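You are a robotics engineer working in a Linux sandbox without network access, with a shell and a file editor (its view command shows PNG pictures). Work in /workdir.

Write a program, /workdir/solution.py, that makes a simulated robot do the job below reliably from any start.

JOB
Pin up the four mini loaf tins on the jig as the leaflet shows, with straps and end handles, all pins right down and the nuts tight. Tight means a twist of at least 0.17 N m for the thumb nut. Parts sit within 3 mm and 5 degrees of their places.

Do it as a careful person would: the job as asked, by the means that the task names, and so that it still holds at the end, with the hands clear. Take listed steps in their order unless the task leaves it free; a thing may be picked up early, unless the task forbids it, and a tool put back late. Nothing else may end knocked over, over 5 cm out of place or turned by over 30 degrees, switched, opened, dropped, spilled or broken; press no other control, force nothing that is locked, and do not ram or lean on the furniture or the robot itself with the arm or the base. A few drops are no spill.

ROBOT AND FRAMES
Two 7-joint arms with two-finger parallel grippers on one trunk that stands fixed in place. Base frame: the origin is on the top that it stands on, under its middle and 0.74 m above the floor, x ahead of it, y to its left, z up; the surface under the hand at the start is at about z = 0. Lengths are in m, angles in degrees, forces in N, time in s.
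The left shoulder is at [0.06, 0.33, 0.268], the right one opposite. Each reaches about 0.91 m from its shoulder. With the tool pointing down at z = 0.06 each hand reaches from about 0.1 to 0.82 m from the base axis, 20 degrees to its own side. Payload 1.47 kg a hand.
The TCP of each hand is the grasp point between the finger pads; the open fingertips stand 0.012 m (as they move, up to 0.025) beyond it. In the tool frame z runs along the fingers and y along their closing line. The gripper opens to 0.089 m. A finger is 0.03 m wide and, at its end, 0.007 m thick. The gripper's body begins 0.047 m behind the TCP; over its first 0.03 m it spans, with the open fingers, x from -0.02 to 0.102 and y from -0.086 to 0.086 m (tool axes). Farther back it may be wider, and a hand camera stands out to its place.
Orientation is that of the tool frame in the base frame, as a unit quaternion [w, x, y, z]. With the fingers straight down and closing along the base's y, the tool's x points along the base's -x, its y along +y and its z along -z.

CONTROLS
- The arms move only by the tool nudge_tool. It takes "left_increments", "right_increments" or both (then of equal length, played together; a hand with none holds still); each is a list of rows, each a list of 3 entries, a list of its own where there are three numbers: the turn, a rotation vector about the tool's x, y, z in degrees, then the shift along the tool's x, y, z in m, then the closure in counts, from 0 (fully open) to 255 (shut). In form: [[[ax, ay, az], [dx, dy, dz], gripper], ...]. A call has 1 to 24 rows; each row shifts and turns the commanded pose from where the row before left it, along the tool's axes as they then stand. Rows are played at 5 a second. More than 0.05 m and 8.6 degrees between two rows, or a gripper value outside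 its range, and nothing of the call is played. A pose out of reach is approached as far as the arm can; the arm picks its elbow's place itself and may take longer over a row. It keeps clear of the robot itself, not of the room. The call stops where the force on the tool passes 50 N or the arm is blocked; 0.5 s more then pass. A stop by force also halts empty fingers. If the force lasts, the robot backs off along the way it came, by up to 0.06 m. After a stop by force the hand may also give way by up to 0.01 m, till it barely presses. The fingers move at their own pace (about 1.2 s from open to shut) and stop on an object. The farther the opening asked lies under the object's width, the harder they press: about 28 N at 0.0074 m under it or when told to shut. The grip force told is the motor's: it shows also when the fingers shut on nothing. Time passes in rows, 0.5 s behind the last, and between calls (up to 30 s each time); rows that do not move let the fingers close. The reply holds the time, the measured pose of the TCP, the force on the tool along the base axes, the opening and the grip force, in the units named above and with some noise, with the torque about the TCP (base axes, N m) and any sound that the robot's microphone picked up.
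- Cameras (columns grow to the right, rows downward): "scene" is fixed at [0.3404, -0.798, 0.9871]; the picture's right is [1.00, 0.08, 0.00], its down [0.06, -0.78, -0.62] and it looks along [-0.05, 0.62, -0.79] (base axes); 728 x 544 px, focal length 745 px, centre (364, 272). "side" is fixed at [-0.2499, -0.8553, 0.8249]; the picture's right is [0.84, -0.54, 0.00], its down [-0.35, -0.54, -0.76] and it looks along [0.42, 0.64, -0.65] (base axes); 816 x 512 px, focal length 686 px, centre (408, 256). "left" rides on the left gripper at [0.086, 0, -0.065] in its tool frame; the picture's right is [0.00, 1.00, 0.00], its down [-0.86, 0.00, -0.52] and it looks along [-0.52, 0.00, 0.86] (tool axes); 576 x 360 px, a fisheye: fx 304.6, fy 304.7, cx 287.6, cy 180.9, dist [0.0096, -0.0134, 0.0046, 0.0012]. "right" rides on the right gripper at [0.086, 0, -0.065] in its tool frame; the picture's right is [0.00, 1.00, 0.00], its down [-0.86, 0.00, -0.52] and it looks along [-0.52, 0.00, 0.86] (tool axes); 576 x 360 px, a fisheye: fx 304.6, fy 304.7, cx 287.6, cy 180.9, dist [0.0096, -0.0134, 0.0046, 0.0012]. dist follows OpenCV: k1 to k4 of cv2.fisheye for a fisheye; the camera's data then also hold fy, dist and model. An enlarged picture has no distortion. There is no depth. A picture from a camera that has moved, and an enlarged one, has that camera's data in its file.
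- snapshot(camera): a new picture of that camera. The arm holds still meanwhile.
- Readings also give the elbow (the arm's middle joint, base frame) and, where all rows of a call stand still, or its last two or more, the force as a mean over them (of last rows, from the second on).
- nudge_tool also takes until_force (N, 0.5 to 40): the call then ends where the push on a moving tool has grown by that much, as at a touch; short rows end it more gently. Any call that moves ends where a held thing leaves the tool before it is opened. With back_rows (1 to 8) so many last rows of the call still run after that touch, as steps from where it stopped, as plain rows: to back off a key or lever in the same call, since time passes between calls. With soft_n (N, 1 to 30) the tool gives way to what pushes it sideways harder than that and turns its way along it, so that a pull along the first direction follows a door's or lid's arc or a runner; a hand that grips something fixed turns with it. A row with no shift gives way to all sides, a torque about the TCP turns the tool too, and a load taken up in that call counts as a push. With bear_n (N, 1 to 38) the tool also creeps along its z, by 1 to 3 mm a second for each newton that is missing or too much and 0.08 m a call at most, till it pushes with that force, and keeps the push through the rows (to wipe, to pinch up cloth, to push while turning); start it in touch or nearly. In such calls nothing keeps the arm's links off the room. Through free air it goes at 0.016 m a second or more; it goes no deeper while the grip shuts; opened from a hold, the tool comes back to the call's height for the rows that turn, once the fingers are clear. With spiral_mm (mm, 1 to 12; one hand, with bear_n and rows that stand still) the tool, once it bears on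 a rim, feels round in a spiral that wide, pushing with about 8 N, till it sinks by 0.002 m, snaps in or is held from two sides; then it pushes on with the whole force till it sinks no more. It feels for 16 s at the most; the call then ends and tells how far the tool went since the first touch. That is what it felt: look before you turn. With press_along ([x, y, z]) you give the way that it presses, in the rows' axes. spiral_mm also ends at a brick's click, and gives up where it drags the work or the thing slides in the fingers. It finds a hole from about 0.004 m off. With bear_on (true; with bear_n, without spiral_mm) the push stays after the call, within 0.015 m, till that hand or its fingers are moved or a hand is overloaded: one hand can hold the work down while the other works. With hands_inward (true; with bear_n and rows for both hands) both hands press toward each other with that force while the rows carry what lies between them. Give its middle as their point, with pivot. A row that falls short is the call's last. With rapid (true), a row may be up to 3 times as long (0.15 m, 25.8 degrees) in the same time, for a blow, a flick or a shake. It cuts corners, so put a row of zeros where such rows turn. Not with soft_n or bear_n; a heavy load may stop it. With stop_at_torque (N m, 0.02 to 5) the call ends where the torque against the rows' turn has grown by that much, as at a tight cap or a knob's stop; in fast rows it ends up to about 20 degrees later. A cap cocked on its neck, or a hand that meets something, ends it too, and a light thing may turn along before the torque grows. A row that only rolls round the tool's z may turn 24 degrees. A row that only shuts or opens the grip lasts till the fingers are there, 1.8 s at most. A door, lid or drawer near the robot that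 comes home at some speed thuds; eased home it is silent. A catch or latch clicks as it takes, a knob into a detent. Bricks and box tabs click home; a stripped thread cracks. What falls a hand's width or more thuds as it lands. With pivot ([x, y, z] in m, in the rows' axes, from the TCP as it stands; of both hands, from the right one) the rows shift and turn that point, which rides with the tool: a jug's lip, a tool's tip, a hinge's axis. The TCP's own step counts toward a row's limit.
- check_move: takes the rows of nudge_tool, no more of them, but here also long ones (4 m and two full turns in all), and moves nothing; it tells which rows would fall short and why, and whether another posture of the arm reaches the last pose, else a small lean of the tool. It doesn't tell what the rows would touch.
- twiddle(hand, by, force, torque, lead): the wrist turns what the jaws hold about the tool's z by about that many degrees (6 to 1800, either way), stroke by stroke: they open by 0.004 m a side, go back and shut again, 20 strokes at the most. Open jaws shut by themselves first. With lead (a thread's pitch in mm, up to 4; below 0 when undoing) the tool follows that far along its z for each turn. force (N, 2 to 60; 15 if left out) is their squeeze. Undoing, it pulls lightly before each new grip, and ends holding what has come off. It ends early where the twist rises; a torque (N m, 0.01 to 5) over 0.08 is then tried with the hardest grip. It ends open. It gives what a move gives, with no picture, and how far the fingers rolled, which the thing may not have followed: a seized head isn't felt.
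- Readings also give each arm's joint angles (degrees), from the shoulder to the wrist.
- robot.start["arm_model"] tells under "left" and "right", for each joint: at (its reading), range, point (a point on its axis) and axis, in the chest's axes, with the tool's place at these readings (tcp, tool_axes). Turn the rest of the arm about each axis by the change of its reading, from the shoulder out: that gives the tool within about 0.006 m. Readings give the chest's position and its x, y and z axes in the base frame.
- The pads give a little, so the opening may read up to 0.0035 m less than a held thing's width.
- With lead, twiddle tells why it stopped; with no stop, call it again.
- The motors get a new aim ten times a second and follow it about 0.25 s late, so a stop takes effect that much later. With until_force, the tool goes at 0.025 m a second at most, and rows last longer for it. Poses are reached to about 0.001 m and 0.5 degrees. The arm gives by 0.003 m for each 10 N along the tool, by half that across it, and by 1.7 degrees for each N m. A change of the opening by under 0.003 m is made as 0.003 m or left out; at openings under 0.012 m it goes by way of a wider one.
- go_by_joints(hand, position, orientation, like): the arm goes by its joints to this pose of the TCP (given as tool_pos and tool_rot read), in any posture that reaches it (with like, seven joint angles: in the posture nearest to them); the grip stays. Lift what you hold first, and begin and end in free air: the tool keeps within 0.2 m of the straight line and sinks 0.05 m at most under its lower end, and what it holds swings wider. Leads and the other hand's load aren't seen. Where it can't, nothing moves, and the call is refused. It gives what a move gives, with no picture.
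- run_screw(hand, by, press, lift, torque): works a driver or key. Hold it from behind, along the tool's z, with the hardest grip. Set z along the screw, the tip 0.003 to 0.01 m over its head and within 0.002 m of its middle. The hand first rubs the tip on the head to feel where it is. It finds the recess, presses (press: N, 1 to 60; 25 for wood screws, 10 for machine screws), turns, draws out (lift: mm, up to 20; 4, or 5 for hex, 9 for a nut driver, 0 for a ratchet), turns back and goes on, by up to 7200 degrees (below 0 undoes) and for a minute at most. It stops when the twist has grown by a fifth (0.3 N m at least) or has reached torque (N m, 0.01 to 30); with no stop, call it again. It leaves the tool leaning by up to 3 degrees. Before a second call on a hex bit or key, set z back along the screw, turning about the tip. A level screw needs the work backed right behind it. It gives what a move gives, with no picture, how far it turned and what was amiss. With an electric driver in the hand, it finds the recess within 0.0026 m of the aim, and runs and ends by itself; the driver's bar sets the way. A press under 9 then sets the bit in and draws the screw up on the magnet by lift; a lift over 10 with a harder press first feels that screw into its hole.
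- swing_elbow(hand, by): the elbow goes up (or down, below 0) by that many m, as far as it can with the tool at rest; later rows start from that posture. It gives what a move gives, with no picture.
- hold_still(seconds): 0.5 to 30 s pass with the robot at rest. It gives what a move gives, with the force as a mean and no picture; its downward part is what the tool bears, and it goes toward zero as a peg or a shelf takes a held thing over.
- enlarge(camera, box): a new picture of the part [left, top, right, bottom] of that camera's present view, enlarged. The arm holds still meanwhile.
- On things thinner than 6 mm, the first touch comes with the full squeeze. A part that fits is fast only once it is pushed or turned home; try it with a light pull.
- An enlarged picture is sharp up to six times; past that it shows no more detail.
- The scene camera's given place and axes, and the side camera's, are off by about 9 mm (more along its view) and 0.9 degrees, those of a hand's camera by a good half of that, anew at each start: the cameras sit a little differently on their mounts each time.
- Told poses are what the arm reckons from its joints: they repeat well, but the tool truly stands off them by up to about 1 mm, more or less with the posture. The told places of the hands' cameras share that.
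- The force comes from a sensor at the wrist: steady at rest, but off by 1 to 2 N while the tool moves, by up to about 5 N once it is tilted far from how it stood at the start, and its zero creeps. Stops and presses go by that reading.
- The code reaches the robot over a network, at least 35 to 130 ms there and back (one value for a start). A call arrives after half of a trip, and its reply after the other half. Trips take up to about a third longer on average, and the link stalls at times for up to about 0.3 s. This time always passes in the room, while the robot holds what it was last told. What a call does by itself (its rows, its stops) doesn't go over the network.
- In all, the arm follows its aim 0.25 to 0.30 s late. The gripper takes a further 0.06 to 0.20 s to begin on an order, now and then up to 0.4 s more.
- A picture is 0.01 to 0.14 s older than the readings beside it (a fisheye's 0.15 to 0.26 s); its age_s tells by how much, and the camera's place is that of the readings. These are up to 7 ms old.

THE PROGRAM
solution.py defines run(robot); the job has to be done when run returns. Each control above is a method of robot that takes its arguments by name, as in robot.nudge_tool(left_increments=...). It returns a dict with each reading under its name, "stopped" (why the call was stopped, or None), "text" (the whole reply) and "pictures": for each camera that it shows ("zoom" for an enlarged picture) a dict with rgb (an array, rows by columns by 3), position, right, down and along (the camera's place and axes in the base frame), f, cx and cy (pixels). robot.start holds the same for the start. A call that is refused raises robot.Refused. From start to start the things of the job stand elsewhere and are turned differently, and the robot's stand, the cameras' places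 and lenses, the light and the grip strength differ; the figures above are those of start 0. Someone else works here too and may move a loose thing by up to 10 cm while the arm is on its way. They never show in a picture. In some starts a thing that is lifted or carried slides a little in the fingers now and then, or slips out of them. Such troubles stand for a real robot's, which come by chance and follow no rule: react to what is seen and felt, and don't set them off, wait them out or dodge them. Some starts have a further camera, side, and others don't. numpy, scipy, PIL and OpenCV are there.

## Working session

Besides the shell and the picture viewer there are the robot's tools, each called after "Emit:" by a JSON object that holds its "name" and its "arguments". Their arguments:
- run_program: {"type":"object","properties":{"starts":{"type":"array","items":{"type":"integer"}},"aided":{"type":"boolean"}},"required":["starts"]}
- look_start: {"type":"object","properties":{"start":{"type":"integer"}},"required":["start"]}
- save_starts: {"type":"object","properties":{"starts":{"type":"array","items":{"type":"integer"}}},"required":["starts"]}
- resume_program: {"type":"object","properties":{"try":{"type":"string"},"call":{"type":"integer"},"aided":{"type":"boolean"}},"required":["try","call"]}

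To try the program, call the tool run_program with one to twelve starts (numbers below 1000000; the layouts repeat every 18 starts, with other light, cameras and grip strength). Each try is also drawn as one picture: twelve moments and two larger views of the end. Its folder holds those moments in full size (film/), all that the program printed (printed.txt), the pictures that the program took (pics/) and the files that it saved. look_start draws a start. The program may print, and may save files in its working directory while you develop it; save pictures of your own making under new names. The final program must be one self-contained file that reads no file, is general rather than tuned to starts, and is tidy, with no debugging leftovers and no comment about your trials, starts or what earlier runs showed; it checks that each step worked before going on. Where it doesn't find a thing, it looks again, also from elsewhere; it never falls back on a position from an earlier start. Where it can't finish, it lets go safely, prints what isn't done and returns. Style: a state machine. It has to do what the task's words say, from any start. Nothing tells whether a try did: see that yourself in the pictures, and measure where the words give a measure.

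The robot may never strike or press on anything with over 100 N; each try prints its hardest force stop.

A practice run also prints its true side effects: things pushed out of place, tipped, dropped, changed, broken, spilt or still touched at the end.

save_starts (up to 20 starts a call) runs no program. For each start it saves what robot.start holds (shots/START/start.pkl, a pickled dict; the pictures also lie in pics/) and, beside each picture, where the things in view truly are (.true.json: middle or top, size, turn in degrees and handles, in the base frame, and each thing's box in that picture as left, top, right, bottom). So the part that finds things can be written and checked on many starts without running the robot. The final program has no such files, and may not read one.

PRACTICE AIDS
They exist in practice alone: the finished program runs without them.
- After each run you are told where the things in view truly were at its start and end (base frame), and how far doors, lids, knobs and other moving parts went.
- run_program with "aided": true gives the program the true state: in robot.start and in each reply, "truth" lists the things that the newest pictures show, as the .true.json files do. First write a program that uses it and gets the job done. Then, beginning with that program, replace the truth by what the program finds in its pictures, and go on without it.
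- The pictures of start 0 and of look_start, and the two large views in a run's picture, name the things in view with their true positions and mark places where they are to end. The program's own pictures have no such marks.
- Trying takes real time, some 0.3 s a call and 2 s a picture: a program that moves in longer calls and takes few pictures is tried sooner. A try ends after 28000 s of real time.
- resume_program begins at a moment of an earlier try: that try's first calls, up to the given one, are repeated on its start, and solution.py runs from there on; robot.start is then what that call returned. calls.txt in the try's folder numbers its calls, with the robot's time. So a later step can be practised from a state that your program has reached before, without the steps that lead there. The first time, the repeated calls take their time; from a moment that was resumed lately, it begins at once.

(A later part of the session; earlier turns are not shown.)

```bash
cd /workdir; cat src/55_bench.py src/57_plans.py
```

```text
# ---------------------------------------------------------------------------
# Keeping clear of the room
# ---------------------------------------------------------------------------

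SIDE_WALL = 0.546   # from the jig's middle, along it
FEET = np.array([(0.06, 0.33, 0.06), (0, 0, 0.035), (0.06, -0.33, 0.06)])   # x, y, radius in the base frame
PEGS = (-0.105, -0.062, -0.019, 0.024)
# Low things round the jig as (least x, most x, least y, most y, top): its foot,
# the pins' block, the nuts' tray with its pegs, and the straps' rack.
FIXTURES = np.array([(-0.069, 0.069, -0.2, 0.2, 0.012), (-0.122, 0.041, -0.317, -0.238, 0.025),
                     (-0.122, 0.041, -0.372, -0.317, 0.004),
                     *((x - 0.003, x + 0.003, -0.359, -0.353, 0.012) for x in PEGS),
                     (0.102, 0.182, -0.108, -0.092, 0.0142), (0.102, 0.182, 0.092, 0.108, 0.0142),
                     (0.137, 0.147, -0.1, 0.1, 0.008)])
# The room that is left for the nuts on their pegs as long as they have not been looked at.
NUT_ROOM = np.array([(x - 0.012, x + 0.012, -0.368, -0.344, 0.031) for x in PEGS])
WORK = (-0.055, 0.055, -0.195, 0.195)
# What a part may come to lie on, and the height of its top.
SUPPORTS = np.array([(-1, 1, -1, 1, 0.0), *FIXTURES[:3], (0.102, 0.182, -0.19, 0.19, 0.0155),
                     (*WORK, 0.016), (*WORK, 0.06)])


def beside(boxes, x, y):
    """Level distances from points to boxes; below zero inside them."""
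    boxes = np.atleast_2d(boxes)[:, :, None]
    return np.max([boxes[:, 0] - x, x - boxes[:, 1], boxes[:, 2] - y, y - boxes[:, 3]], 0)


def off(boxes, x, y, z):
    """Distances from points to boxes that stand on the bench; below zero inside them."""
    apart = np.array([beside(boxes, x, y), z - np.atleast_2d(boxes)[:, 4:]])
    return np.hypot(*np.maximum(apart, 0)) + np.minimum(apart.max(0), 0)


def surroundings(x, y, z):
    """Distances from points to the leaflet behind the straps, the bowls beside it and the two walls."""
    return [np.max([0.865 * (0.191 + 0.58 * z - x), abs(y) - 0.215, z - 0.265], 0),
            np.max([0.26 - x, z - 0.06], 0), 0.385 - x, SIDE_WALL - y]


def from_feet(points):
    """Level distances from points in the base frame to the columns of the robot."""
    return (np.linalg.norm(np.atleast_2d(points)[:, None, :2] - FEET[:, :2], axis=-1) - FEET[:, 2]).min(1)


def as_balls(points, radius=0.0):
    return np.c_[points, np.full(len(points), radius)]


def hand_balls(tool, opening):
    """Balls (x, y, z, radius) round the camera, the gripper's body and the wrist."""
    side = 0.027 + opening / 2
    balls = np.array([(0.086, 0, -0.065, 0.024), (0.05, 0, -0.1, 0.025), (-0.04, 0, -0.125, 0.036),
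                      *((x, y, -0.066, 0.016) for x in (-0.009, 0.009) for y in (-side, side)),
                      (0, 0, -0.11, 0.05), (0, 0, -0.2, 0.055), (0, 0, -0.3, 0.07)])
    return np.c_[apply(tool, balls[:, :3]), balls[:, 3]]


def finger_balls(tool, opening):
    points = [(x, side * (opening / 2 + 0.0035), fingertip_reach(opening) - back)
              for x in (-0.011, 0, 0.011) for side in (-1, 1) for back in (0.004, 0.016, 0.028)]
    return as_balls(apply(tool, points), 0.004)


class Bench:
    """What is known of the work place: the jig's pose, its filled seats and the loose parts."""

    levels = np.unique(SUPPORTS[:, 4])

    def __init__(self):
        self.jig = None
        self.filled = []
        self.loose = {kind: [] for kind, _ in STEPS}

    def local(self, points):
        return apply(inverse(self.jig), points).T

    def on_jig(self, point):
        return beside(WORK, *self.local(point)[:2]).item() < 0

    def in_range(self, point):
        """Whether a point lies before the leaflet and the bowls, and not on the robot."""
        x, y, _ = self.local(point)
        return (-0.34 < x < (0.2 if abs(y) < 0.21 else 0.3) and -0.6 < y < SIDE_WALL
                and from_feet(point).item() > 0.002)

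    def seated(self, kind):
        return [self.jig @ seat for other, seat in self.filled if other is kind]

    def level_of(self, height):
        return self.levels[abs(self.levels - height).argmin()]

    def bears(self, points, level):
        """Whether there is something of this height under any of the points."""
        x, y, _ = self.local(points)
        free = (beside(FIXTURES[FIXTURES[:, 4] > level + 0.002], x, y) > -0.002).all(0)
        return (free & (beside(SUPPORTS[SUPPORTS[:, 4] == level], x, y) < 0.003)).any()

    def holds_up(self, kind, place, within):
        """Whether a part can rest in a pose: on something and, if need be, against something."""
        footing, hull = kind.footing(place), apply(place, kind.hull)
        if isinstance(kind, Flat):      # it may lie on its like
            return footing > -within and kind.steady(place)
        if not any(self.bears(hull, level) for level in self.levels if abs(level - footing) < within):
            return False
        fixture, work = (off(boxes[boxes[:, 4] > footing + 0.006], *self.local(hull)).min(initial=1)
                         for boxes in (FIXTURES, SUPPORTS[-1:]))
        return fixture > -within and (min(fixture, work) < within or not kind.needs_prop(place))

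    def clearance(self, balls):
        """Least distance between balls and the jig, the bench and what stands round it."""
        x, y, z = self.local(balls[:, :3])
        return (np.min([off((*WORK, 0.08), x, y, z)[0], z, *surroundings(x, y, z)], 0) - balls[:, 3]).min()

    def elbow_room(self, balls, part, level):
        """Least distance between balls and all that stands higher than a level:
        the robot's feet too, and the loose parts but for one."""
        x, y, z = self.local(balls[:, :3])
        boxes = FIXTURES if self.loose[NUT] else np.vstack([FIXTURES, NUT_ROOM])
        boxes = boxes[boxes[:, 4] > level + 0.002]
        if not self.on_jig(part[:3, 3]):
            boxes = np.vstack([boxes, (*WORK, 0.08)])
        distances = [*off(boxes, x, y, z), *surroundings(x, y, z), np.maximum(from_feet(balls), z - 0.16)]
        distances += [kind.distance(apply(inverse(place), balls[:, :3]))
                      for kind, places in self.loose.items() for place in places if place is not part]
        return (np.min(distances, 0) - balls[:, 3]).min()

    def fill(self):
        """Takes the next seat as filled.  With the last of a kind, none is left lying about."""
        kind, seat = STEPS[len(self.filled)]
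        self.filled.append((kind, seat))
        if len(self.seated(kind)) == COUNTS[kind]:
            self.loose[kind] = []

    def note(self, kind, places):
        """Takes in new sightings of loose parts, in place of older ones."""
        for place in places:
            self.forget(kind, place)
            self.loose[kind].append(place)

    def forget(self, kind, place):
        self.loose[kind] = [other for other in self.loose[kind] if not kind.overlap(other, place)]

    def route(self, hand, start, goal, opening):
        """Stops from one pose to another, as low as the things on the bench allow."""
        for height in (0.16, 0.21, 0.28):
            ends = [at_height(end, max(end[2, 3], height)) for end in (start, goal)]
            way = hand.path(ends[1:], 0.04, 15, ends[0])
            if self.clearance(np.vstack([hand_balls(tool, opening) for tool in way])) > 0.008:
                break
        return [*ends, goal]

    def lane(self, kind, side, y, goal):
        """Points (x, y, height) along one side of the jig and in to a goal that is
        given from the jig, as low as they can be; the way begins at `y`."""
        goal_x, goal_y, _ = goal[:3, 3]
        x = side * max(0.095 + abs(apply(goal, kind.hull)[:, 0] - goal_x).max(), 0.117)
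        entry = np.sign(y) * np.clip(abs(y), 0.21 + np.hypot(*kind.half), 0.3) if abs(y) > 0.2 else y
        strays = [other.highest(place) + 0.008 for other, places in self.loose.items() for place in places
                  if beside((x, x, entry, goal_y) if entry < goal_y else (x, x, goal_y, entry),
                            *self.local(place[:3, 3])[:2]).item() < kind.half[0] + other.half[1] + 0.01]
        skim = max([0.025 if side > 0 else 0.02] + strays)
        cruise = self.cruise(kind)
        last = kind.lowest(goal) + kind.depth + 0.008 if self.on_jig(apply(self.jig, goal[:3, 3])) else cruise
        for other, seat in self.filled:
            if isinstance(other, Round) and abs(seat[1, 3] - goal_y) < 0.01 and (seat[0, 3] - goal_x) * side > 0.01:
                last = max(last, other.highest(seat) + 0.008)
        along = [(x, goal_y, cruise)]
        if abs(goal_y - entry) > 0.08:
            along = [(x, entry + 0.06 * np.sign(goal_y - entry), skim), (x, goal_y, skim)]
        return [(x, entry, cruise), *along, (x, goal_y, last), (goal_x, goal_y, last)]

    def cruise(self, kind):
        return max([kind.cruise] + [kind.highest(place) + 0.008 for place in self.loose[kind]])

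    def carrying_routes(self, hand, kind, start, goal, held):
        """Ways to bring a held part over a goal, the safest first: low, and beside
        the jig rather than over it, so that a part which slips comes to no harm."""
        end = inverse(self.jig) @ goal
        x, y, _ = self.local((start @ held)[:3, 3])
        goal_x, goal_y, _ = end[:3, 3]
        high = max(0.095, kind.lowest(end) + kind.depth + 0.019)
        plans = [(0, [(goal_x, goal_y, self.cruise(kind))]),
                 *((1 - side * (goal_x + 0.2 * x), self.lane(kind, side, y, end)) for side in (-1, 1)),
                 *((2 + height, [(x, y, height), (goal_x, goal_y, height)]) for height in (high, 0.14))]
        routes = []
        for cost, plan in plans:
            stops = [self.jig @ shifted(end, px - goal_x, py - goal_y, pz - kind.lowest(end)) @ inverse(held)
                     for px, py, pz in plan]
            if plan[0][2] >= high:
                stops[0] = shifted(start, z=plan[0][2] - kind.lowest(start @ held))
            loads = [apply(tool @ held, kind.hull) for tool in [start] + hand.path(stops, 0.02, 10, start)]
            feet = [from_feet(load).min() for load in loads]
            outside = loads[1:1 + len(hand.path(stops[:max(len(stops) - 1, 1)], 0.02, 10, start))]
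            if (min(feet) > min(0.015, feet[0] - 0.002)
                    and (plan[0][2] >= high or self.clearance(as_balls(np.vstack(outside))) > 0.007)):
                routes.append((cost + 8 * np.maximum(0.1 - np.array(feet), 0).mean(),
                               stops + [shifted(goal, z=kind.depth + 0.008) @ inverse(held)]))
        return [stops for _, stops in sorted(routes, key=lambda entry: entry[0])]

    def passable(self, hand, stops, opening):
        """Whether hand and arm get through the stops without touching the room."""
        tools = hand.path(stops, 0.06, 15)
        postures = hand.arm.follow(hand.read("joint angles"), tools)
        for track, margin in (([hand_balls(tool, opening) for tool in tools], 0.003),
                              ([hand.arm.balls(angles) for angles in postures], 0.012)):
            room = [self.clearance(balls) for balls in track]
            if min(room) < min(margin, room[0] - 0.002):
                return False
        return hand.reaches(stops)


def strain(hand, tool):
    """A cost that grows as a pose nears the limits of the arm or the robot's own feet."""
    wrist = tool @ pose(WRIST)
    radius = hand.radius(wrist)
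    balls = np.vstack([hand_balls(tool, 0.03)[:8], as_balls(apply(tool, [(0, 0, FINGERTIP)]), 0.015)])
    near = (from_feet(balls) - balls[:, 3]).min()
    inward = -tool[:2, 2] @ (wrist[:2, 3] - hand.shoulder) / radius
    return (25 * max(0.25 - radius, 0) + 300 * max(0.185 - radius, 0) + 25 * max(radius - 0.66, 0)
            + 20 * max(0.06 - near, 0) + 100 * max(0.025 - near, 0)
            + 6 * max(inward - 0.35, 0) + (hand.twist(tool) / 180) ** 4)


def viewpoints(hand, target, distance):
    """Tool poses whose camera looks at a target, as (cost, pose), the handiest first."""
    found = []
    for turn in range(-135, 136, 45):
        for tilt in (0, 15):
            axes = fingers_down((0, 0, 0), hand.heading(flat(*target)) + turn, tilt)
            tool = pose(target - apply(axes @ CAMERA_MOUNT, (0, -0.1 * distance, distance))) @ axes
            cramped = 10 * max(0.33 - hand.radius(tool @ pose(WRIST)), 0)
            found.append((strain(hand, tool) + cramped + abs(turn) / 400 - tilt / 100, tool))
    return sorted(found, key=lambda entry: entry[0])


# ---------------------------------------------------------------------------
# Choosing how to move a part
# ---------------------------------------------------------------------------

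# Open places on the bench, from the jig, where a part may be laid by.
LAY_BYS = [(0, 0.29), (0.11, 0.29), (-0.1, 0.29), (0, 0.39), (0.11, 0.39)]
MOST_COST = 9


@dataclass(eq=False)
class Errand:
    """One way to move a part."""
    cost: float
    hand: Hand
    part: np.ndarray
    grip: np.ndarray        # the tool's pose in the part's frame
    goals: list             # where it may go, the handiest first

    @property
    def pick(self):
        return self.part @ self.grip


class Planner:
    """Rates the ways to bring the loose parts of one kind to one seat."""

    def __init__(self, bench, hands, kind, seat):
        self.bench, self.hands, self.kind, self.seat = bench, hands, kind, seat
        self.misses = []    # hands and tool poses that have been tried in vain

    def turner(self):
        """The hand that tightens a nut on the seat: the one whose arm is more stretched,
        since a tightly folded arm swings its elbow far aside as the wrist rolls."""
        return max(self.hands, key=lambda hand: hand.radius(hand.jig @ self.seat))

    def awkwardness(self, hand, tools, opening, part):
        """The cost of working at a part with the tool in these poses."""
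        body = np.vstack([hand_balls(tool, opening) for tool in tools])
        fingers = np.vstack([finger_balls(tool, opening) for tool in tools])
        room = min(self.bench.clearance(body),
                   self.bench.elbow_room(np.vstack([body, fingers]), part, self.kind.footing(part)))
        if room < 0.001:
            return np.inf
        eye, middle = apply(tools[0], CAMERA_MOUNT[:3, 3] - (0, 0, self.kind.hover)), self.kind.centre(part)
        sight = as_balls(middle + np.linspace(0.1, 0.6, 8)[:, None] * (eye - middle))
        hidden = self.bench.elbow_room(sight, part, self.kind.footing(part)) < 0.003
        return (strain(hand, tools[0]) + 100 * max(0.012 - room, 0) + 2 * hidden
                + 4 * self.repeats(hand, tools[0]))

    def repeats(self, hand, tool):
        """How often a hand has tried much the same pose in vain."""
        return sum(other is hand and gap(miss, tool) < 0.012 and np.trace(miss[:3, :3].T @ tool[:3, :3]) > 2.96
                   for other, miss in self.misses)

    def picks(self, hand, part, source):
        """(cost, pose of the part, grip) for each way to take a part that is now at `source`."""
        for effort, frame, grip in self.kind.grips(part):
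            cost = effort + self.awkwardness(hand, [frame @ grip], self.kind.opening, source)
            if cost < MOST_COST:
                yield cost, frame, grip

    def room_for(self, put, source):
        """Whether the hand fits where it sets a part down; one that leans far comes near the loose parts."""
        body = hand_balls(put, self.kind.opening)
        return (self.bench.clearance(body) > 0.004
                and (lean_of(put) < 46 or self.bench.elbow_room(body, source, 0) > 0.01))

    def errands(self, hand, part, goals, source):
        """The ways to bring a part to one of the goals, which are (cost, pose) pairs."""
        kind = self.kind
        goals = [(cost, goal @ flat(0, 0, 0, spin)) for cost, goal in goals
                 for spin in range(0, 360, kind.period if goal[2, 2] > 0.95 else 180)]
        for cost, frame, grip in self.picks(hand, part, source):
            ends, twist = [], hand.twist(frame @ grip)
            for extra, goal in goals:
                put = goal @ grip
                swung = kind is STRAP and abs(wrap(yaw_of(goal) - yaw_of(part))) > 90
                if put[2, 2] < 0 and lean_of(put) < kind.most_lean and not swung and self.room_for(put, source):
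                    ends.append((extra + strain(hand, put) + abs(hand.twist(put) - twist) / 400
                                 + lean_of(put) / 60 + max(lean_of(put) - 30, 0) / 10, goal))
            if ends:
                ends.sort(key=lambda end: end[0])
                yield Errand(cost + ends[0][0], hand, frame, grip, [goal for _, goal in ends[:3]])

    def onward(self, part, source):
        """The ways to the seat from a pose."""
        return [errand for hand in self.hands
                for errand in self.errands(hand, part, [(0, hand.jig @ self.seat)], source)]

    def to_seat(self):
        """Errands straight to the seat: what lies in the way on the jig goes first, then the nearest."""
        errands = []
        for part in self.bench.loose[self.kind]:
            for errand in self.onward(part, part):
                errand.cost += 4 * gap(part, self.bench.jig @ self.seat) - 3 * self.bench.on_jig(part[:3, 3])
                errand.cost += self.kind is NUT and errand.hand is not self.turner()
                errands.append(errand)
        return errands

    def to_lay_by(self):
        """Errands that lay a part by in the open, so that it can be taken afresh."""
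        kind, bench, errands = self.kind, self.bench, []
        for part in bench.loose[kind]:
            rated = []
            for (x, y), yaw in product(LAY_BYS, range(0, 360, 30)):
                place, release = (bench.jig @ flat(x, y, 0, yaw) @ attitude for attitude in kind.laid_by(part))
                if bench.elbow_room(as_balls(apply(place, kind.hull)), part, 0) > 0.025:
                    rated += [(errand, release) for errand in best_of(self.onward(place, part))[:1]]
            rated.sort(key=lambda entry: entry[0].cost)
            goals = list(islice(((errand.cost - rated[0][0].cost, release) for errand, release in rated[:30]
                                 if self.way_in(errand, kind.opening)), 8))
            errands += [errand for hand in self.hands for errand in self.errands(hand, part, goals, part)]
        return errands

    def slides(self, part):
        """The best level shifts that bring a part to where it can be taken, as (cost, shift)."""
        kind, bench = self.kind, self.bench
        hull, level, rated = apply(part, kind.hull), kind.footing(part), []
        least = min(bench.elbow_room(as_balls(hull), part, level), 0.003) - 0.002
        for angle in range(0, 360, 15):
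            options = []
            for length in (0.005, 0.012, 0.025, 0.05, 0.08, 0.11):
                way = apply(flat(0, 0, 0, yaw_of(bench.jig) + angle), (length, 0, 0))
                track = np.vstack([hull + share * way for share in np.linspace(0, 1, 12)])
                goal = shifted(part, *way)
                if (bench.elbow_room(as_balls(track), part, level) < least
                        or not bench.in_range(goal[:3, 3]) or not bench.bears(hull + way, bench.level_of(level))):
                    break
                costs = [cost for hand in self.hands for cost, _, _ in self.picks(hand, goal, part)]
                options += [(min(costs) + 8 * length, way)] if costs else []
            rated += sorted(options, key=lambda entry: entry[0])[:1]
        return sorted(rated, key=lambda entry: entry[0])[:5]

    def drags(self):
        """Errands that slide a part under the shut fingertips: by its middle or,
        if it is flat, by its leading end."""
        kind = self.kind
        for part in self.bench.loose[kind]:
            middle = np.array([*kind.centre(part)[:2], kind.highest(part)])
            for extra, way in self.slides(part):
                ahead = way / np.linalg.norm(way)
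                spots = [(0, middle - 0.4 * kind.half[1] * ahead)]
                if isinstance(kind, Flat):
                    along = ahead @ part[:3, 0]
                    spots.append((2.5 - 2 * abs(along), middle + 0.7 * np.sign(along) * kind.half[0] * part[:3, 0]))
                attitudes = product(range(0, 360, 30), (0, 20, -20, 40))
                for (effort, top), hand, (facing, tilt) in product(spots, self.hands, attitudes):
                    tool = fingers_down(top, facing, tilt) @ pose((0.014 * np.sign(tilt), 0, -FINGERTIP))
                    track = [shifted(tool, *share * way[:2], 0.003) for share in (0, 0.3, 0.6, 1)]
                    cost = (extra + effort + self.awkwardness(hand, track, 0, part)) / 2 + abs(tilt) / 60
                    yield Errand(cost, hand, part, inverse(part) @ tool, [shifted(part, *way)])

    def way_in(self, errand, opening):
        """Stops to where the fingers point at an errand's part, if the arm gets on to it."""
        hand = errand.hand
        stops = self.bench.route(hand, hand.aim, errand.pick @ pose((0, 0, -self.kind.hover)), opening)
        return stops if self.bench.passable(hand, stops + [errand.pick], opening) else None


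def best_of(errands):
    return sorted((errand for errand in errands if errand.cost < MOST_COST), key=lambda errand: errand.cost)
```

```bash
cd /workdir; cat src/20_view.py src/50_seeing.py; cat w/devtail.py
```

```text
# ---------------------------------------------------------------------------
# Pictures and outline fitting
# ---------------------------------------------------------------------------

CAMERA_MOUNT = (pose((0.086, 0, -0.0648), (0, -31.13, 0)) @ pose(turn=(0, 0, 90)))


def colour_channels(rgb):
    """Log brightness, log red/green and log green/blue."""
    r, g, b = np.moveaxis(np.log(rgb.astype(np.float32) + 14), -1, 0)
    return np.stack([(r + g + b) / 3, r - g, g - b], -1)


def edge_field(channels, blur, floor):
    """Edge directions as doubled-angle vectors whose length saturates at 1."""
    smooth = cv2.GaussianBlur(channels * np.float32([1, 1.5, 1.5]), (0, 0), blur)
    dx = cv2.Sobel(smooth, cv2.CV_32F, 1, 0) / 8
    dy = cv2.Sobel(smooth, cv2.CV_32F, 0, 1) / 8
    xx, yy, xy = (dx * dx).sum(-1), (dy * dy).sum(-1), (dx * dy).sum(-1)
    return np.stack([xx - yy, 2 * xy], -1) / (xx + yy + floor ** 2)[..., None]


def lookup(image, pixels):
    """Bilinear samples of an image at pixels of any leading shape."""
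    flat_pixels = pixels.reshape(-1, 2).astype(np.float32)
    count = len(flat_pixels)
    rows = np.zeros((-(-count // 2048) * 2048, 2), np.float32)
    rows[:count] = flat_pixels
    values = cv2.remap(image, rows.reshape(-1, 2048, 2), None, cv2.INTER_LINEAR,
                       borderMode=cv2.BORDER_REPLICATE)
    return values.reshape(len(rows), -1)[:count].reshape(*pixels.shape[:-1], -1)


def project(lens, points):
    """Pixels of points that are given in the camera's own frame."""
    x, y, z = np.moveaxis(points, -1, 0)
    if lens.get("model") == "fisheye":
        radius = np.maximum(np.hypot(x, y), 1e-9)
        angle = np.arctan2(radius, z)
        scale = angle * np.polyval([*lens["dist"][::-1], 1], np.minimum(angle, 1.3) ** 2) / radius
    else:
        scale = 1 / np.maximum(z, 1e-4)
    return np.stack([lens["f"] * x * scale + lens["cx"],
                     lens.get("fy", lens["f"]) * y * scale + lens["cy"]], -1)


class View:
    """A hand camera's picture with the tool's pose and opening at that moment."""

    def __init__(self, picture, tool, mount, opening):
        self.lens = picture
        self.tool = tool
        self.opening = opening
        self.camera = tool @ mount
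        self.channels = colour_channels(picture["rgb"])
        self._fields = {}

    @property
    def eye(self):
        return self.camera[:3, 3]

    def pixels(self, points):
        return project(self.lens, (points - self.eye) @ self.camera[:3, :3])

    def shows(self, pixels, margin=2):
        rows, columns = self.channels.shape[:2]
        return ((pixels >= margin) & (pixels <= [columns - 1 - margin, rows - 1 - margin])).all(-1)

    def pixel_size(self, point):
        return np.linalg.norm(point - self.eye) / self.lens["f"]

    def colours(self, points):
        return lookup(self.channels, self.pixels(points))

    def field(self, blur):
        if blur not in self._fields:
            self._fields[blur] = edge_field(self.channels, blur, 0.022 / blur)
        return self._fields[blur]

    def plan(self, frame, half_x, half_y, step):
        """The picture redrawn on a pose's xy plane: colours, points, coverage."""
        x, y = np.meshgrid(np.arange(-half_x, half_x + step / 2, step),
                           np.arange(-half_y, half_y + step / 2, step))
        points = apply(frame, np.stack([x, y, np.zeros_like(x)], -1))
        pixels = self.pixels(points)
        return lookup(self.channels, pixels), points, self.shows(pixels)


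def circle(x, y, z, radius, count=24, weight=1.0, start=0.0, sweep=360.0):
    """Outline samples: rows of point (3), tangent (3) and weight."""
    a = np.radians(start + sweep * (np.arange(count) + 0.5) / count)
    one = np.ones(count)
    return np.stack([x + radius * np.cos(a), y + radius * np.sin(a), z * one,
                     -np.sin(a), np.cos(a), 0 * one, weight * one], -1)


def line(first, last, count=12, weight=0.3):
    first, last = np.array(first, float), np.array(last, float)
    points = first + np.linspace(0, 1, count)[:, None] * (last - first)
    tangent = (last - first) / np.linalg.norm(last - first)
    return np.hstack([points, np.tile([*tangent, weight], (count, 1))])


def trace(view, outline, places):
    """Pixels and unit normals of an outline at one pose or a stack of them."""
    axes = np.swapaxes(places[..., :3, :3], -1, -2)
    points = outline[:, :3] @ axes + places[..., None, :3, 3]
    pixels = view.pixels(points)
    along = view.pixels(points + 1e-4 * outline[:, 3:6] @ axes) - pixels
    along /= np.linalg.norm(along, axis=-1, keepdims=True) + 1e-12
    return pixels, along[..., ::-1] * [1, -1]


def support(view, outline, places, blur=1.2):
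    """How well the picture's edges follow an outline, from about 0 to 1."""
    pixels, normals = trace(view, outline, places)
    nx, ny = normals[..., 0], normals[..., 1]
    field = lookup(view.field(blur), pixels)
    agreement = field[..., 0] * (nx * nx - ny * ny) + field[..., 1] * 2 * nx * ny
    seen = view.shows(pixels)
    return (np.maximum(agreement, -0.3) * seen).sum(-1) / np.maximum(seen.sum(-1), 0.5 * len(outline))


def nearest_edges(view, pixels, normals, reach):
    """Offsets along the normals to the best edge within reach, and its strength."""
    steps = np.arange(-np.ceil(reach) - 2, np.ceil(reach) + 2.1, 0.5)
    across = pixels[:, None] + steps[:, None] * normals[:, None]
    along = normals[:, None, ::-1] * [1, -1]
    profile = sum(lookup(view.channels, across + k * along) for k in (-1, 0, 1)) / 3
    slope = np.linalg.norm((profile[:, 4:] - profile[:, :-4]) * [1, 1.5, 1.5], axis=-1)
    steps = steps[2:-2]
    peaks = (slope[:, 1:-1] >= slope[:, :-2]) & (slope[:, 1:-1] >= slope[:, 2:])
    strength = slope[:, 1:-1] ** 2 / (slope[:, 1:-1] ** 2 + 0.1 ** 2)
    merit = peaks * strength * np.exp(-0.5 * (steps[1:-1] / reach) ** 2)
    best = merit.argmax(1)
    rows = np.arange(len(pixels))
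    before, top, after = (slope[rows, best + k] for k in range(3))
    fine = np.clip(0.5 * (before - after) / (before - 2 * top + after - 1e-9), -0.5, 0.5)
    return steps[best + 1] + 0.5 * fine, merit[rows, best] * view.shows(pixels)


def fit(view, outline, place, spread, reach, prior=None):
    """Refines a pose until the outline lies on the picture's edges.

    spread: how far the pose may be from `prior` (three lengths, three angles,
    in its own axes).  reach: how far from the outline edges are sought.
    """
    prior = place if prior is None else prior
    spread = np.maximum(spread, 1e-7)
    relative = inverse(prior) @ place
    state = np.r_[relative[:3, 3], turn_of(relative)] / spread

    def placed(values):
        return prior @ pose(values[:3] * spread[:3], values[3:] * spread[3:])

    reach = max(reach / view.pixel_size(apply(place, outline[:, :3].mean(0))), 1.5)
    for _ in range(7):
        pixels, normals = trace(view, outline, placed(state))
        offsets, strength = nearest_edges(view, pixels, normals, reach)
        slopes = np.stack([((view.pixels(apply(placed(state + 1e-3 * unit), outline[:, :3])) - pixels)
                            * normals).sum(-1) / 1e-3 for unit in np.eye(6)], -1)
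        change = np.zeros(6)
        for _ in range(4):
            misfit = (offsets - slopes @ change) / (0.4 * reach)
            weights = outline[:, 6] * strength / (1 + misfit ** 2)
            change = np.linalg.solve(slopes.T * weights @ slopes + np.eye(6),
                                     slopes.T * weights @ offsets - state)
        state = state + change
        reach = max(0.65 * reach, 1.5)
    return placed(state)


def shifts(reach, step):
    """A square grid of level shifts, as poses."""
    steps = np.arange(-reach, reach + step / 2, step)
    return pose(list(product(steps, steps, [0])))


def locate(view, outline, place, reach, turn=0.0):
    """Finds an outline near an expected pose in its plane: (pose, support)."""
    size = view.pixel_size(apply(place, outline[:, :3].mean(0)))
    step = max(size, reach / 20)
    tries = place @ shifts(reach, step)
    best = tries[support(view, outline, tries, 1.2 if step < 1.6 * size else 2.4).argmax()]
    found = fit(view, outline, best, (0.003, 0.003, 0, 0, 0, turn), max(1.5 * step, 0.0005))
    return found, support(view, outline, found)


def peaks(response, least, window):
    """Rows and columns of a map's local maxima, the strongest first."""
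    tops = (response >= cv2.dilate(response, np.ones((window, window)))) & (response > least)
    rows, columns = np.nonzero(tops)
    order = np.argsort(-response[rows, columns])
    return list(zip(rows[order], columns[order]))


# ---------------------------------------------------------------------------
# Seeing the parts
# ---------------------------------------------------------------------------


def in_sight(view, kind, place, held=False):
    """The samples of a part's outline that the picture shows past the fingers."""
    outline = kind.edges(place, view.eye, held)
    points = apply(place, outline[:, :3])
    return outline[view.shows(view.pixels(points), 4) & clear_of_fingers(view, points)]


def colouring(view, kind, place):
    """How well a turned part's colour fills its outline and ends there, from 0 to 1."""
    grid = shifts(0.021, 0.0015)[:, :3, 3]
    points = kind.centre(place) + grid @ view.camera[:3, :3].T
    points = points[view.shows(view.pixels(points)) & clear_of_fingers(view, points)]
    distance = kind.passing(*(apply(inverse(place), p) for p in (points, view.eye)), kind.profile[:2])
    tint = view.colours(points) @ kind.tint
    inside, ring = tint[distance < -0.0007], tint[(distance > 0.0012) & (distance < 0.004)]
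    if min(len(inside), len(ring)) < 10:
        return 0.0
    high, low = np.median(inside), np.median(ring)
    agreement = np.mean(inside > low + 0.3 * (high - low)) - np.mean(ring > low + 0.6 * (high - low))
    return max(agreement, 0) * np.clip((high - low) / 0.25, 0, 1)


def likeness(view, kind, place, held=False):
    """Support for a part: each group of its edges must show, but for the grey
    shank of a pin that is held over a grey strap."""
    outline = in_sight(view, kind, place, held)
    weights, counts = np.unique(outline[:, 6], return_counts=True)
    if counts[weights == 1].sum() < (8 if held else 14):
        return 0.0
    blur = 1.2 * np.clip(round(0.0003 / view.pixel_size(place[:3, 3])), 1, 3)
    groups = weights[counts >= 6]
    scores = np.array([support(view, outline[outline[:, 6] == weight], place, blur) for weight in groups])
    score = min(scores.mean(), 1.25 * scores[(groups != SHANK) | (not held)].min())
    if isinstance(kind, Round) and not held:
        return np.sqrt(max(score, 0)) * colouring(view, kind, place)
    return score


def glimpses(view, kind, astray):
    """Rough middles and headings of the patches that have a part's colour and size.
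    A flat part that is astray may lie on its like, where only its edges show."""
    square = isinstance(kind, Flat)
    step, margin = (0.003 if square else 0.002), 0.008
    height = (0.012 if astray else kind.rest) + kind.middle[2]
    above = view.eye[2] - height
    middle = view.eye[:2] + 0.5 * above * view.camera[:2, 2] / max(-view.camera[2, 2], 0.5)
    reach = np.clip(1.3 * above, 0.2, 0.42)
    colours, points, seen = view.plan(flat(*middle, height), reach, reach, step)
    tint = colours @ np.float32(kind.tint)
    tint = np.clip(np.where(seen, tint - np.median(tint[seen]), 0), -0.1, 0.6).astype(np.float32)
    field = np.float32(edge_field(colours, 0.7, 0.03) * seen[..., None])
    count = int((np.hypot(*kind.half) + margin) / step)
    x, y = np.meshgrid(*[np.arange(-count, count + 1) * step] * 2)
    yaws = np.arange(0, 180, np.degrees(0.008 / kind.half[0])) if square else [0.0]

    def mean(image, mask):
        return cv2.filter2D(image, -1, np.float32(mask / mask.sum()))

    by_colour, by_edges = [], []
    for yaw in yaws:
        u, v, _ = np.moveaxis(apply(flat(0, 0, 0, -yaw), np.stack([x, y, 0 * x], -1)), -1, 0)
        ends, sides = abs(u) - kind.half[0], abs(v) - kind.half[1]
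        outside = np.maximum(ends, sides) if square else np.hypot(u, v) - kind.half[0]
        masks = outside <= 0, (outside > 0) & (outside <= margin)
        on_face, on_rim = (mean(tint, mask) for mask in masks)
        variance = sum(mean(tint ** 2, mask) for mask in masks) / 2 - (on_face + on_rim) ** 2 / 4
        by_colour.append((on_face - on_rim) / 2 / np.sqrt(np.maximum(variance, 0) + 0.05 ** 2))
        if square and astray:
            along = field @ np.float32([np.cos(np.radians(2 * yaw)), np.sin(np.radians(2 * yaw))])
            rim = abs(outside) < 0.6 * step
            by_edges.append(np.min([mean(along, rim & (ends > sides))]
                                   + [mean(-along, rim & (ends < sides) & (v * side > 0)) for side in (-1, 1)], 0))
    return [(points[row, column], yaws[matches[:, row, column].argmax()])
            for matches, most in ((np.array(by_colour), 24), (np.array(by_edges), 8)) if len(matches)
            for row, column in peaks(matches.max(0), 0.4, 2 * int(kind.half[1] / step) + 1)[:most]]


def resting_poses(view, kind, point, yaw, bench, astray):
    """The poses in which a part might rest with its middle seen at a point: as
    it is laid out or, if parts are astray, any way up on whatever is there."""
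    poses = []
    for attitude in kind.attitudes(yaw, astray):
        for level in bench.levels if astray else [kind.rest]:
            middle = kind.centre(attitude)
            height = level + middle[2] - kind.footing(attitude)
            seen = point + (view.eye - point) * (height - point[2]) / (view.eye[2] - point[2])
            place = pose(seen - middle) @ attitude
            on_its_block = kind is PIN and level == kind.rest and lean_of(place) < 10
            if not astray or (kind.sunk(place) == on_its_block and bench.bears(apply(place, kind.hull), level)
                              and bench.holds_up(kind, place, 0.008)):
                poses.append(place)
    return poses


def sift(view, kind, outline, starts, spread, seed):
    """A pose near the starts whose outline follows the picture's edges.  The best
    of many random tries are varied again and again, by less and less."""
    random, middle = np.random.default_rng(seed), pose(kind.middle)
    groups = [outline[outline[:, 6] == weight] for weight in np.unique(outline[:, 6])]
    best = np.array(starts) @ middle
    for scale in (1, 0.7, 0.5, 0.35, 0.25, 0.15):
        steps = random.normal(size=(2500, 6)) * spread * scale
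        tries = best[random.integers(len(best), size=len(steps))] @ pose(steps[:, :3], steps[:, 3:])
        blur = 1.2 * np.clip(round(0.0015 * scale / view.pixel_size(best[0, :3, 3])), 1, 8)
        scores = sum(support(view, group[::1 + len(group) // 36], tries @ inverse(middle), blur) for group in groups)
        sight = view.eye - tries[:, :3, 3]
        edge_on = (sight * tries[:, :3, 2]).sum(1) < 0.2 * np.linalg.norm(sight, axis=1)
< truncated lines 311-342 >
... kind, kind.outline, starts, spread, seed) for seed in range(3)]

    def possible(place):
        seated = isinstance(kind, Round) and in_line(view, kind, bench.seated(kind), kind.centre(place))
        return bench.holds_up(kind, place, 0.005) and not seated

    best = starts[0], 0.0
    for lead in leads:
        oddness = loose * (lead[2, 2] < 0.99999) * (0.05 if isinstance(kind, Flat) else 0.03)
        looseness = 0.07 if isinstance(kind, Flat) else 0.12
        for freedom in range(1 + loose):
            lead, score = refine(view, kind, lead, kind.spread(lead, freedom), max(1.2 * step, 0.0007))
            if not loose or possible(lead):
                doubt = oddness + max(looseness * freedom, 0.08 * (isinstance(kind, Round) and kind.needs_prop(lead)))
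                best = max(best, (lead, score - doubt), key=lambda entry: entry[1])
    return best


def looks_like_metal(view, kind, place):
    """Whether a flat part's face in a wide picture is greyer than the bench."""
    points = [(u * kind.half[0], v * kind.half[1], 0) for u in np.linspace(-0.8, 0.8, 9) for v in (-0.5, 0.5)]
    wood = np.percentile(view.channels[::8, ::8] @ GREY, 25)
    return np.median(view.colours(apply(kind.face(place), points)) @ GREY) > wood + 0.14


def in_line(view, kind, places, point):
    """Whether the line of sight to a point meets a part in any of these poses."""
    ray = (point - view.eye) / np.linalg.norm(point - view.eye)
    for place in places:
        reach = (kind.centre(place) - view.eye) @ ray + np.linspace(-0.03, 0.03, 41) * isinstance(kind, Round)
        if kind.distance(apply(inverse(place), view.eye + reach[:, None] * ray)).min() < 0.002:
            return True
    return False


def spot(view, kind, bench, closer=None):
    """The loose parts of a kind that a picture shows.  Parts that are astray are
    made out in enlarged pictures, which `closer` takes."""
    astray = closer is not None
    seated = bench.seated(kind)
    found = [(place, 1.0) for place in seated]

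    def distinct(least):
        parts = []
        for place, score in sorted(found, key=lambda entry: -entry[1]):
            if score > least and not any(kind.overlap(other, place) for other in parts):
                parts.append(place)
        return parts

    for point, yaw in glimpses(view, kind, astray):
        sure = distinct(0.8)
        if len(sure) == COUNTS[kind]:
            break
        if view.shows(view.pixels(point), 12) and bench.in_range(point) and not in_line(view, kind, sure, point):
            plain = resting_poses(view, kind, point, yaw, bench, False)
            place, score = plain[0], 0.0
            if not astray:
                place, score = pin_down(view, kind, plain, 0.008)
            elif looks_like_metal(view, kind, place) if isinstance(kind, Flat) else colouring(view, kind, place) > 0.3:
                starts = resting_poses(view, kind, point, yaw, bench, True) or plain
                place, score = pin_down(closer(place, 0.028), kind, starts, 0.008, bench)
            if isinstance(kind, Round) or looks_like_metal(view, kind, place):
                found.append((place, score))
    return distinct(0.64)[len(seated):]


def in_grip(view, kind, expected):
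    """A held part's pose, which may have slid between the pads: (pose, likeness)."""
    swivel = 0.1 / kind.half[0] * isinstance(kind, Flat)
    spread = (0.002, 0.0007, 0.002, 1, 2, swivel)
    near, outline = refine(view, kind, expected, spread, held=True), in_sight(view, kind, expected, True)
    if near[1] > 0.85 or len(outline) < 20:
        return near
    sunk = [shifted(expected, z=-depth) for depth in np.arange(0, 0.0121, 0.001)]
    leads = [sunk[support(view, outline, np.array(sunk), 2.4).argmax()]]
    leads += [sift(view, kind, outline, sunk, (0.005, 0.0007, 0.002, 1, 6, swivel), seed) for seed in range(3)]
    fits = [near] + [refine(view, kind, lead, spread, held=True) for lead in leads]
    doubts = [0, 0.03] + [0.1 if isinstance(kind, Flat) else 0.2] * 3
    return max(((place, score - doubt) for (place, score), doubt in zip(fits, doubts)), key=lambda entry: entry[1])


def sight_socket(view, kind, seat):
    """The seat shifted onto the hole that a pin or a nut goes to, where that shows."""
    height, radius = kind.socket
    hole = shifted(seat, z=height)
    sight = view.eye - hole[:3, 3]
    if sight[2] < 0.5 * np.linalg.norm(sight):
        return seat
    hole = flat(*hole[:3, 3], bearing(sight))
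    found, score = locate(view, circle(0, 0, 0, radius, 24, 1, -110, 220), hole, 0.002)
    return shifted(seat, *(found - hole)[:2, 3]) if score > 0.6 and gap(found, hole) < 0.0025 else seat

import pickle, time, sys, traceback
np.set_printoptions(precision=4,suppress=True,linewidth=200)
BUDGET=1900; CALLS=1800; STEP_CALLS=300; LOOSE_NUTS=False; DROPS={}; TIPS=0; _tips={}; SKIP=False; NOTES=[]; RESUME=None; STOP_AT=99; MARK=[0]; SEED=0
class TooLong(Exception): pass
class LogRobot:
    def __init__(s,r):
        s.r=r; s.start=r.start; s.Refused=r.Refused; s.log=[('start',{},s.strip(r.start),time.time())]; s.t=0; s.truth=[]
    def strip(s,d):
        d=dict(d); d['pictures']={k:{a:(b if a!='rgb' else cv2.imencode('.png',b)[1]) for a,b in p.items()} for k,p in d.get('pictures',{}).items()}; return d
    def __getattr__(s,n):
        def f(**k):
            if time.time()-s.log[0][3]>BUDGET or len(s.log)>CALLS: raise RuntimeError('!!!! out of practice time')
            if len(s.log)-MARK[0]>STEP_CALLS: MARK[0]=len(s.log); raise TooLong()
            try: d=getattr(s.r,n)(**k)
            except s.Refused as e: print('      REFUSED',n,e); raise
            s.log.append((n,k,s.strip(d),time.time())); s.t=d.get('t',s.t)
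            if d.get('pictures'): s.truth=d.get('truth') or []
            side='left' if 'left_increments' in k or k.get('hand')=='left' else 'right'
            extra=[a+':'+str(v) for a,v in d.items() if not any(a.startswith(x) for x in ('left_','right_','chest','text','truth','pictures','stopped')) and a!='t' and 'joints allow' not in a and 'so far' not in a]
            if n in('nudge_tool','twiddle') and (d.get('stopped') or extra or n=='twiddle'):
                print('      #%d'%(len(s.log)-1),n,{a:v for a,v in k.items() if 'incr' not in a and a!='press_along'},d.get(side+'_tool_pos'),'F',d.get(side+'_wrist_force'),'w',d.get(side+'_width'),str(d.get('stopped')).split(';')[0].replace('the force on the tool changed by as much as was asked','touch').replace('stopped in ','').replace(' hand)',')')[:90],extra or '')
            return d
        return f
    def save(s): pickle.dump(s.log,open('log.pkl','wb')); pickle.dump(NOTES,open('notes.pkl','wb'))
NAMES={'tin':'mini loaf tin','strap':'flat strap','pin':'tack pin','end handle':'end handle','thumb nut':'thumb nut'}
def near_truth(kind,p):
    T=[o for o in ROBOT.truth if o.get('name')==NAMES[kind.name] and 'centre' in o]
    if not T: return ''
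    c=apply(p,{'tin':(0,0,.021),'strap':(0,0,.00125),'pin':(0,0,0),'end handle':(0,.003,.0085)}.get(kind.name,(0,0,0)))
    o=min(T,key=lambda o:np.linalg.norm(o['centre']-c))
    return 'err %s tilt %s'%(np.round((c-o['centre'])*1000,1),o['tilt'])
def desc(kind,p): return '(%.3f %.3f z%.0f l%.0f y%.0f)'%(*apply(inverse(JOB.bench.jig),kind.centre(p))[:2],1000*kind.footing(p),np.degrees(np.arccos(np.clip(p[2,2],-1,1))),yaw_of(p) if abs(p[2,2])>.8 else bearing(-p[:3,2]))
def traced(name,show):
    old=globals()[name]
    def new(*a,**k):
        r=old(*a,**k); print('      #%d'%(len(ROBOT.log)-1),name,show(r,*a)); return r
    globals()[name]=new
def traced_method(cls,name,show):
    old=getattr(cls,name)
    def new(*a,**k):
        r=old(*a,**k); print('      #%d'%(len(ROBOT.log)-1),name,show(r,*a)); return r
    setattr(cls,name,new)
def state(name):
    old=getattr(Job,name)
    def new(self):
        global JOB
        JOB=self; ex=''
        n=len(self.bench.filled)
        if name=='next_step':
            MARK[0]=len(ROBOT.log)
            if n>=STOP_AT: return self.retreat
            pickle.dump({h.side:(h.mount,h.jig) for h in self.hands},open('cal.pkl','wb'))
            if n<len(STEPS): ex='======== %d %s %s'%(n,STEPS[n][0].name,STEPS[n][1][:2,3])
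        if name=='recover' or name=='give_up': ex='!!!!!!!! '+self.setbacks[-1]
        if name=='grasp': g=self.errand.pick; q=self.goal@self.errand.grip; ex='%s part %s facing %.0f lean %.0f cost %.2f -> %s %.0f %.0f %s'%(self.hand.side,desc(self.kind,self.errand.part),yaw_of(g),lean_of(g)*np.sign(g[2,0]),self.errand.cost,'seat' if self.to_seat else 'LAYBY %s'%np.round(self.bench.local(self.goal[:3,3]),2),yaw_of(q),lean_of(q)*np.sign(q[2,0]),near_truth(self.kind,self.errand.part))
        if name=='carry': ex='w %.4f f %.1f'%(self.hand.read('width'),self.hand.read('grip_force'))
        if name=='check': ex=str(self.hand.read('tool_pos'))
        if name not in('examine','insert','align'): print('%6.1f #%d %s %s'%(ROBOT.t,len(ROBOT.log)-1,name,ex))
        sys.stdout.flush()
        try: return old(self)
        except TooLong:
            self.setbacks.append('too many calls for one part'); return self.give_up
    setattr(Job,name,new)
traced('spot',lambda r,v,kind,*a:' '.join(desc(kind,p) for p in r))
traced('in_grip',lambda r,v,kind,e:(NOTES.append((len(ROBOT.log)-1,'in_grip',kind.name,e,r)) or '')+'%.2f d %s %s %s'%(r[1],np.round((inverse(e)@r[0])[:3,3]*1000,1),np.round(turn_of(inverse(e)@r[0]),1),near_truth(kind,r[0])))
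traced('sight_socket',lambda r,v,kind,s:np.round((r-s)[:2,3]*1000,1))
_pd=pin_down
def pin_down(view,kind,starts,reach,loose=None):
    r=_pd(view,kind,starts,reach,loose)
    if sys._getframe(1).f_code.co_name in('look_again','check'):
        NOTES.append((len(ROBOT.log)-1,'look',kind.name,starts,r)); print('      #%d'%(len(ROBOT.log)-1),'look %.2f d %s %s %s'%(r[1],np.round((r[0]-starts[0])[:3,3]*1000,1),desc(kind,r[0]) if loose else '',near_truth(kind,r[0])))
    return r
_drags=Planner.drags; Planner.drags=lambda s:list(_drags(s))
for _m in('to_seat','to_lay_by','drags'): traced_method(Planner,_m,lambda r,*a:'%d errands %s'%(len(r),[(e.hand.side[0],round(float(e.cost),1)) for e in best_of(r)[:3]]))
_passable=Bench.passable
def passable(self,hand,stops,opening):
    n=len(ROBOT.log); r=_passable(self,hand,stops,opening)
    if not r: print('         no way (%s)'%('room' if n==len(ROBOT.log) else 'arm'),sys._getframe(1).f_code.co_name,hand.side[0],np.round(stops[-1][:3,3],2),'f%.0f l%.0f'%(yaw_of(stops[-1]),lean_of(stops[-1])*np.sign(stops[-1][2,0])))
    return r
Bench.passable=passable
traced_method(Job,'touch_top',lambda r,*a:round(r*1000,1))
traced_method(Job,'calibrate_hand',lambda r,s,h:(h.side,h.jig[:3,3],round(yaw_of(h.jig),2)))
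import random as _random
_move=Hand.move; _plan={}
def move(self,*stops,**k):
    caller=sys._getframe(1).f_code.co_name
    if caller=='carry': print('      route',[tuple(np.round([*JOB.bench.local((t@JOB.held)[:3,3])[:2],JOB.kind.lowest(t@JOB.held)],3).tolist()) for t in stops])
    if caller=='carry' and JOB.to_seat and _tips.pop(len(JOB.bench.filled),None):
        part=self.aim@JOB.held; ways=[(s,a) for s in(1,-1) for a in (0,30,-30,60,-60,90,-90)]; RNG.shuffle(ways)
        for s,a in sorted(ways,key=lambda w:abs(w[1])//45):
            p=turned(part,a)@pose((0,0,.021),(s*60,0,0))@pose((0,0,-.021)); p=shifted(p,z=0.02-TIN.lowest(p)); tool=p@inverse(JOB.held)
            way=[shifted(tool,z=0.04),tool,tool@pose((0,0,-0.05))]
            if JOB.bench.elbow_room(np.vstack([hand_balls(tool,0.07),as_balls(apply(p,TIN.corners),0.01)]),part,0)>0.005 and strain(self,tool)<3 and JOB.bench.passable(self,way,0.07):
                _move(self,*way[:2]); self.open_to(0.072); _move(self,way[2]); self.shut(); print('      FORCED TIP at',JOB.bench.local(p[:3,3]))
                JOB.held=inverse(self.aim)@p
                raise Setback('forced tip')
    if caller=='carry' and JOB.to_seat and _plan.pop(len(JOB.bench.filled),None):
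        poses=self.path(stops,0.03,8.0); n=int(len(poses)*RNG.random()**1.5)
        if n: self.play(poses[:n])
        p=self.measured()@JOB.held
        self.open_to(self.read('width')+0.012); self.shut(); print('      FORCED DROP at',JOB.bench.local(p[:3,3]),'share %.2f'%(n/len(poses)))
        raise Setback('forced drop')
    return _move(self,*stops,**k)
Hand.move=move
_give_up=Job.give_up
def give_up(self):
    if not SKIP or self.kind is None or self.kind in (TIN,STRAP) or self.held is not None or len(self.bench.filled)>=len(STEPS): return _give_up(self)
    print('!!!!!!!! SKIPPED',self.kind.name); self.bench.filled.append(STEPS[len(self.bench.filled)]); self.spills[self.kind]=[]; self.bench.loose[self.kind]=[]
    while len(self.bench.filled)<len(STEPS) and STEPS[len(self.bench.filled)][0] is self.kind and not self.planner.to_seat() and 0: pass
    try: self.back_off()
    except Setback: return self.retreat
    return self.next_step
_find_jig=Job.find_jig
def find_jig(self):
    if not RESUME: return _find_jig(self)
    for h in self.hands:
        h.mount,h.jig=(None if m is None else np.array(m) for m in RESUME['cal'][h.side])
    self.hand=min(self.hands,key=lambda h:h.aim[2,3]); self.bench.jig=self.hand.jig; self.bench.filled=STEPS[:RESUME['filled']]
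    return self.next_step
Job.find_jig=find_jig
_tighten=Job.tighten
def tighten(self):
    if not LOOSE_NUTS: return _tighten(self)
    self.hand.open_to(NUT.opening); self.hand.move(shifted(self.hand.aim,z=0.04),step=0.02)
    print('      proud',self.touch_top(shifted(self.goal,z=NUT.top)))
    self.bench.filled.append(STEPS[len(self.bench.filled)]); return self.next_step
Job.tighten=tighten
Job.give_up=give_up
for _n,_f in list(vars(Job).items()):
    if callable(_f) and _n in STATES: state(_n)
_run=run
def run(robot):
    global ROBOT,RNG
    global RESUME
    if RESUME:
        reading=robot.hold_still(seconds=0.5); pics={h:robot.snapshot(camera=h)['pictures'][h] for h in('left','right')}
        key=min(RESUME,key=lambda k:abs(k-reading['t'])); RESUME=RESUME[key]
        class R:
            start={**reading,'arm_model':RESUME['arm_model'],'chest position':[0,0,0.268],'pictures':pics}
            def __getattr__(s,n,r=robot): return getattr(r,n)
        robot=R()
    RNG=_random.Random(int(robot.start['pictures']['left']['rgb'].sum())+SEED)
    for kind in (TIN,STRAP,PIN,HANDLE,NUT):
        _plan.update({i:1 for i in RNG.sample([i for i,(k,_) in enumerate(STEPS) if k is kind],DROPS.get(kind.name,0))})
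    _tips.update({i:1 for i in RNG.sample(range(4),TIPS)})
    ROBOT=robot=LogRobot(robot)
    sys.stdout=open('out.txt','w')
    try: _run(robot)
    except Exception: traceback.print_exc(file=sys.stdout)
    finally:
        print('END t',robot.t); robot.save(); sys.stdout.close(); sys.stdout=sys.__stdout__
        L=open('out.txt').read().split('\n'); print('\n'.join([l for l in L if '!!!!' in l or 'Stopped' in l or 'Error' in l or 'END' in l][-8:]))
```

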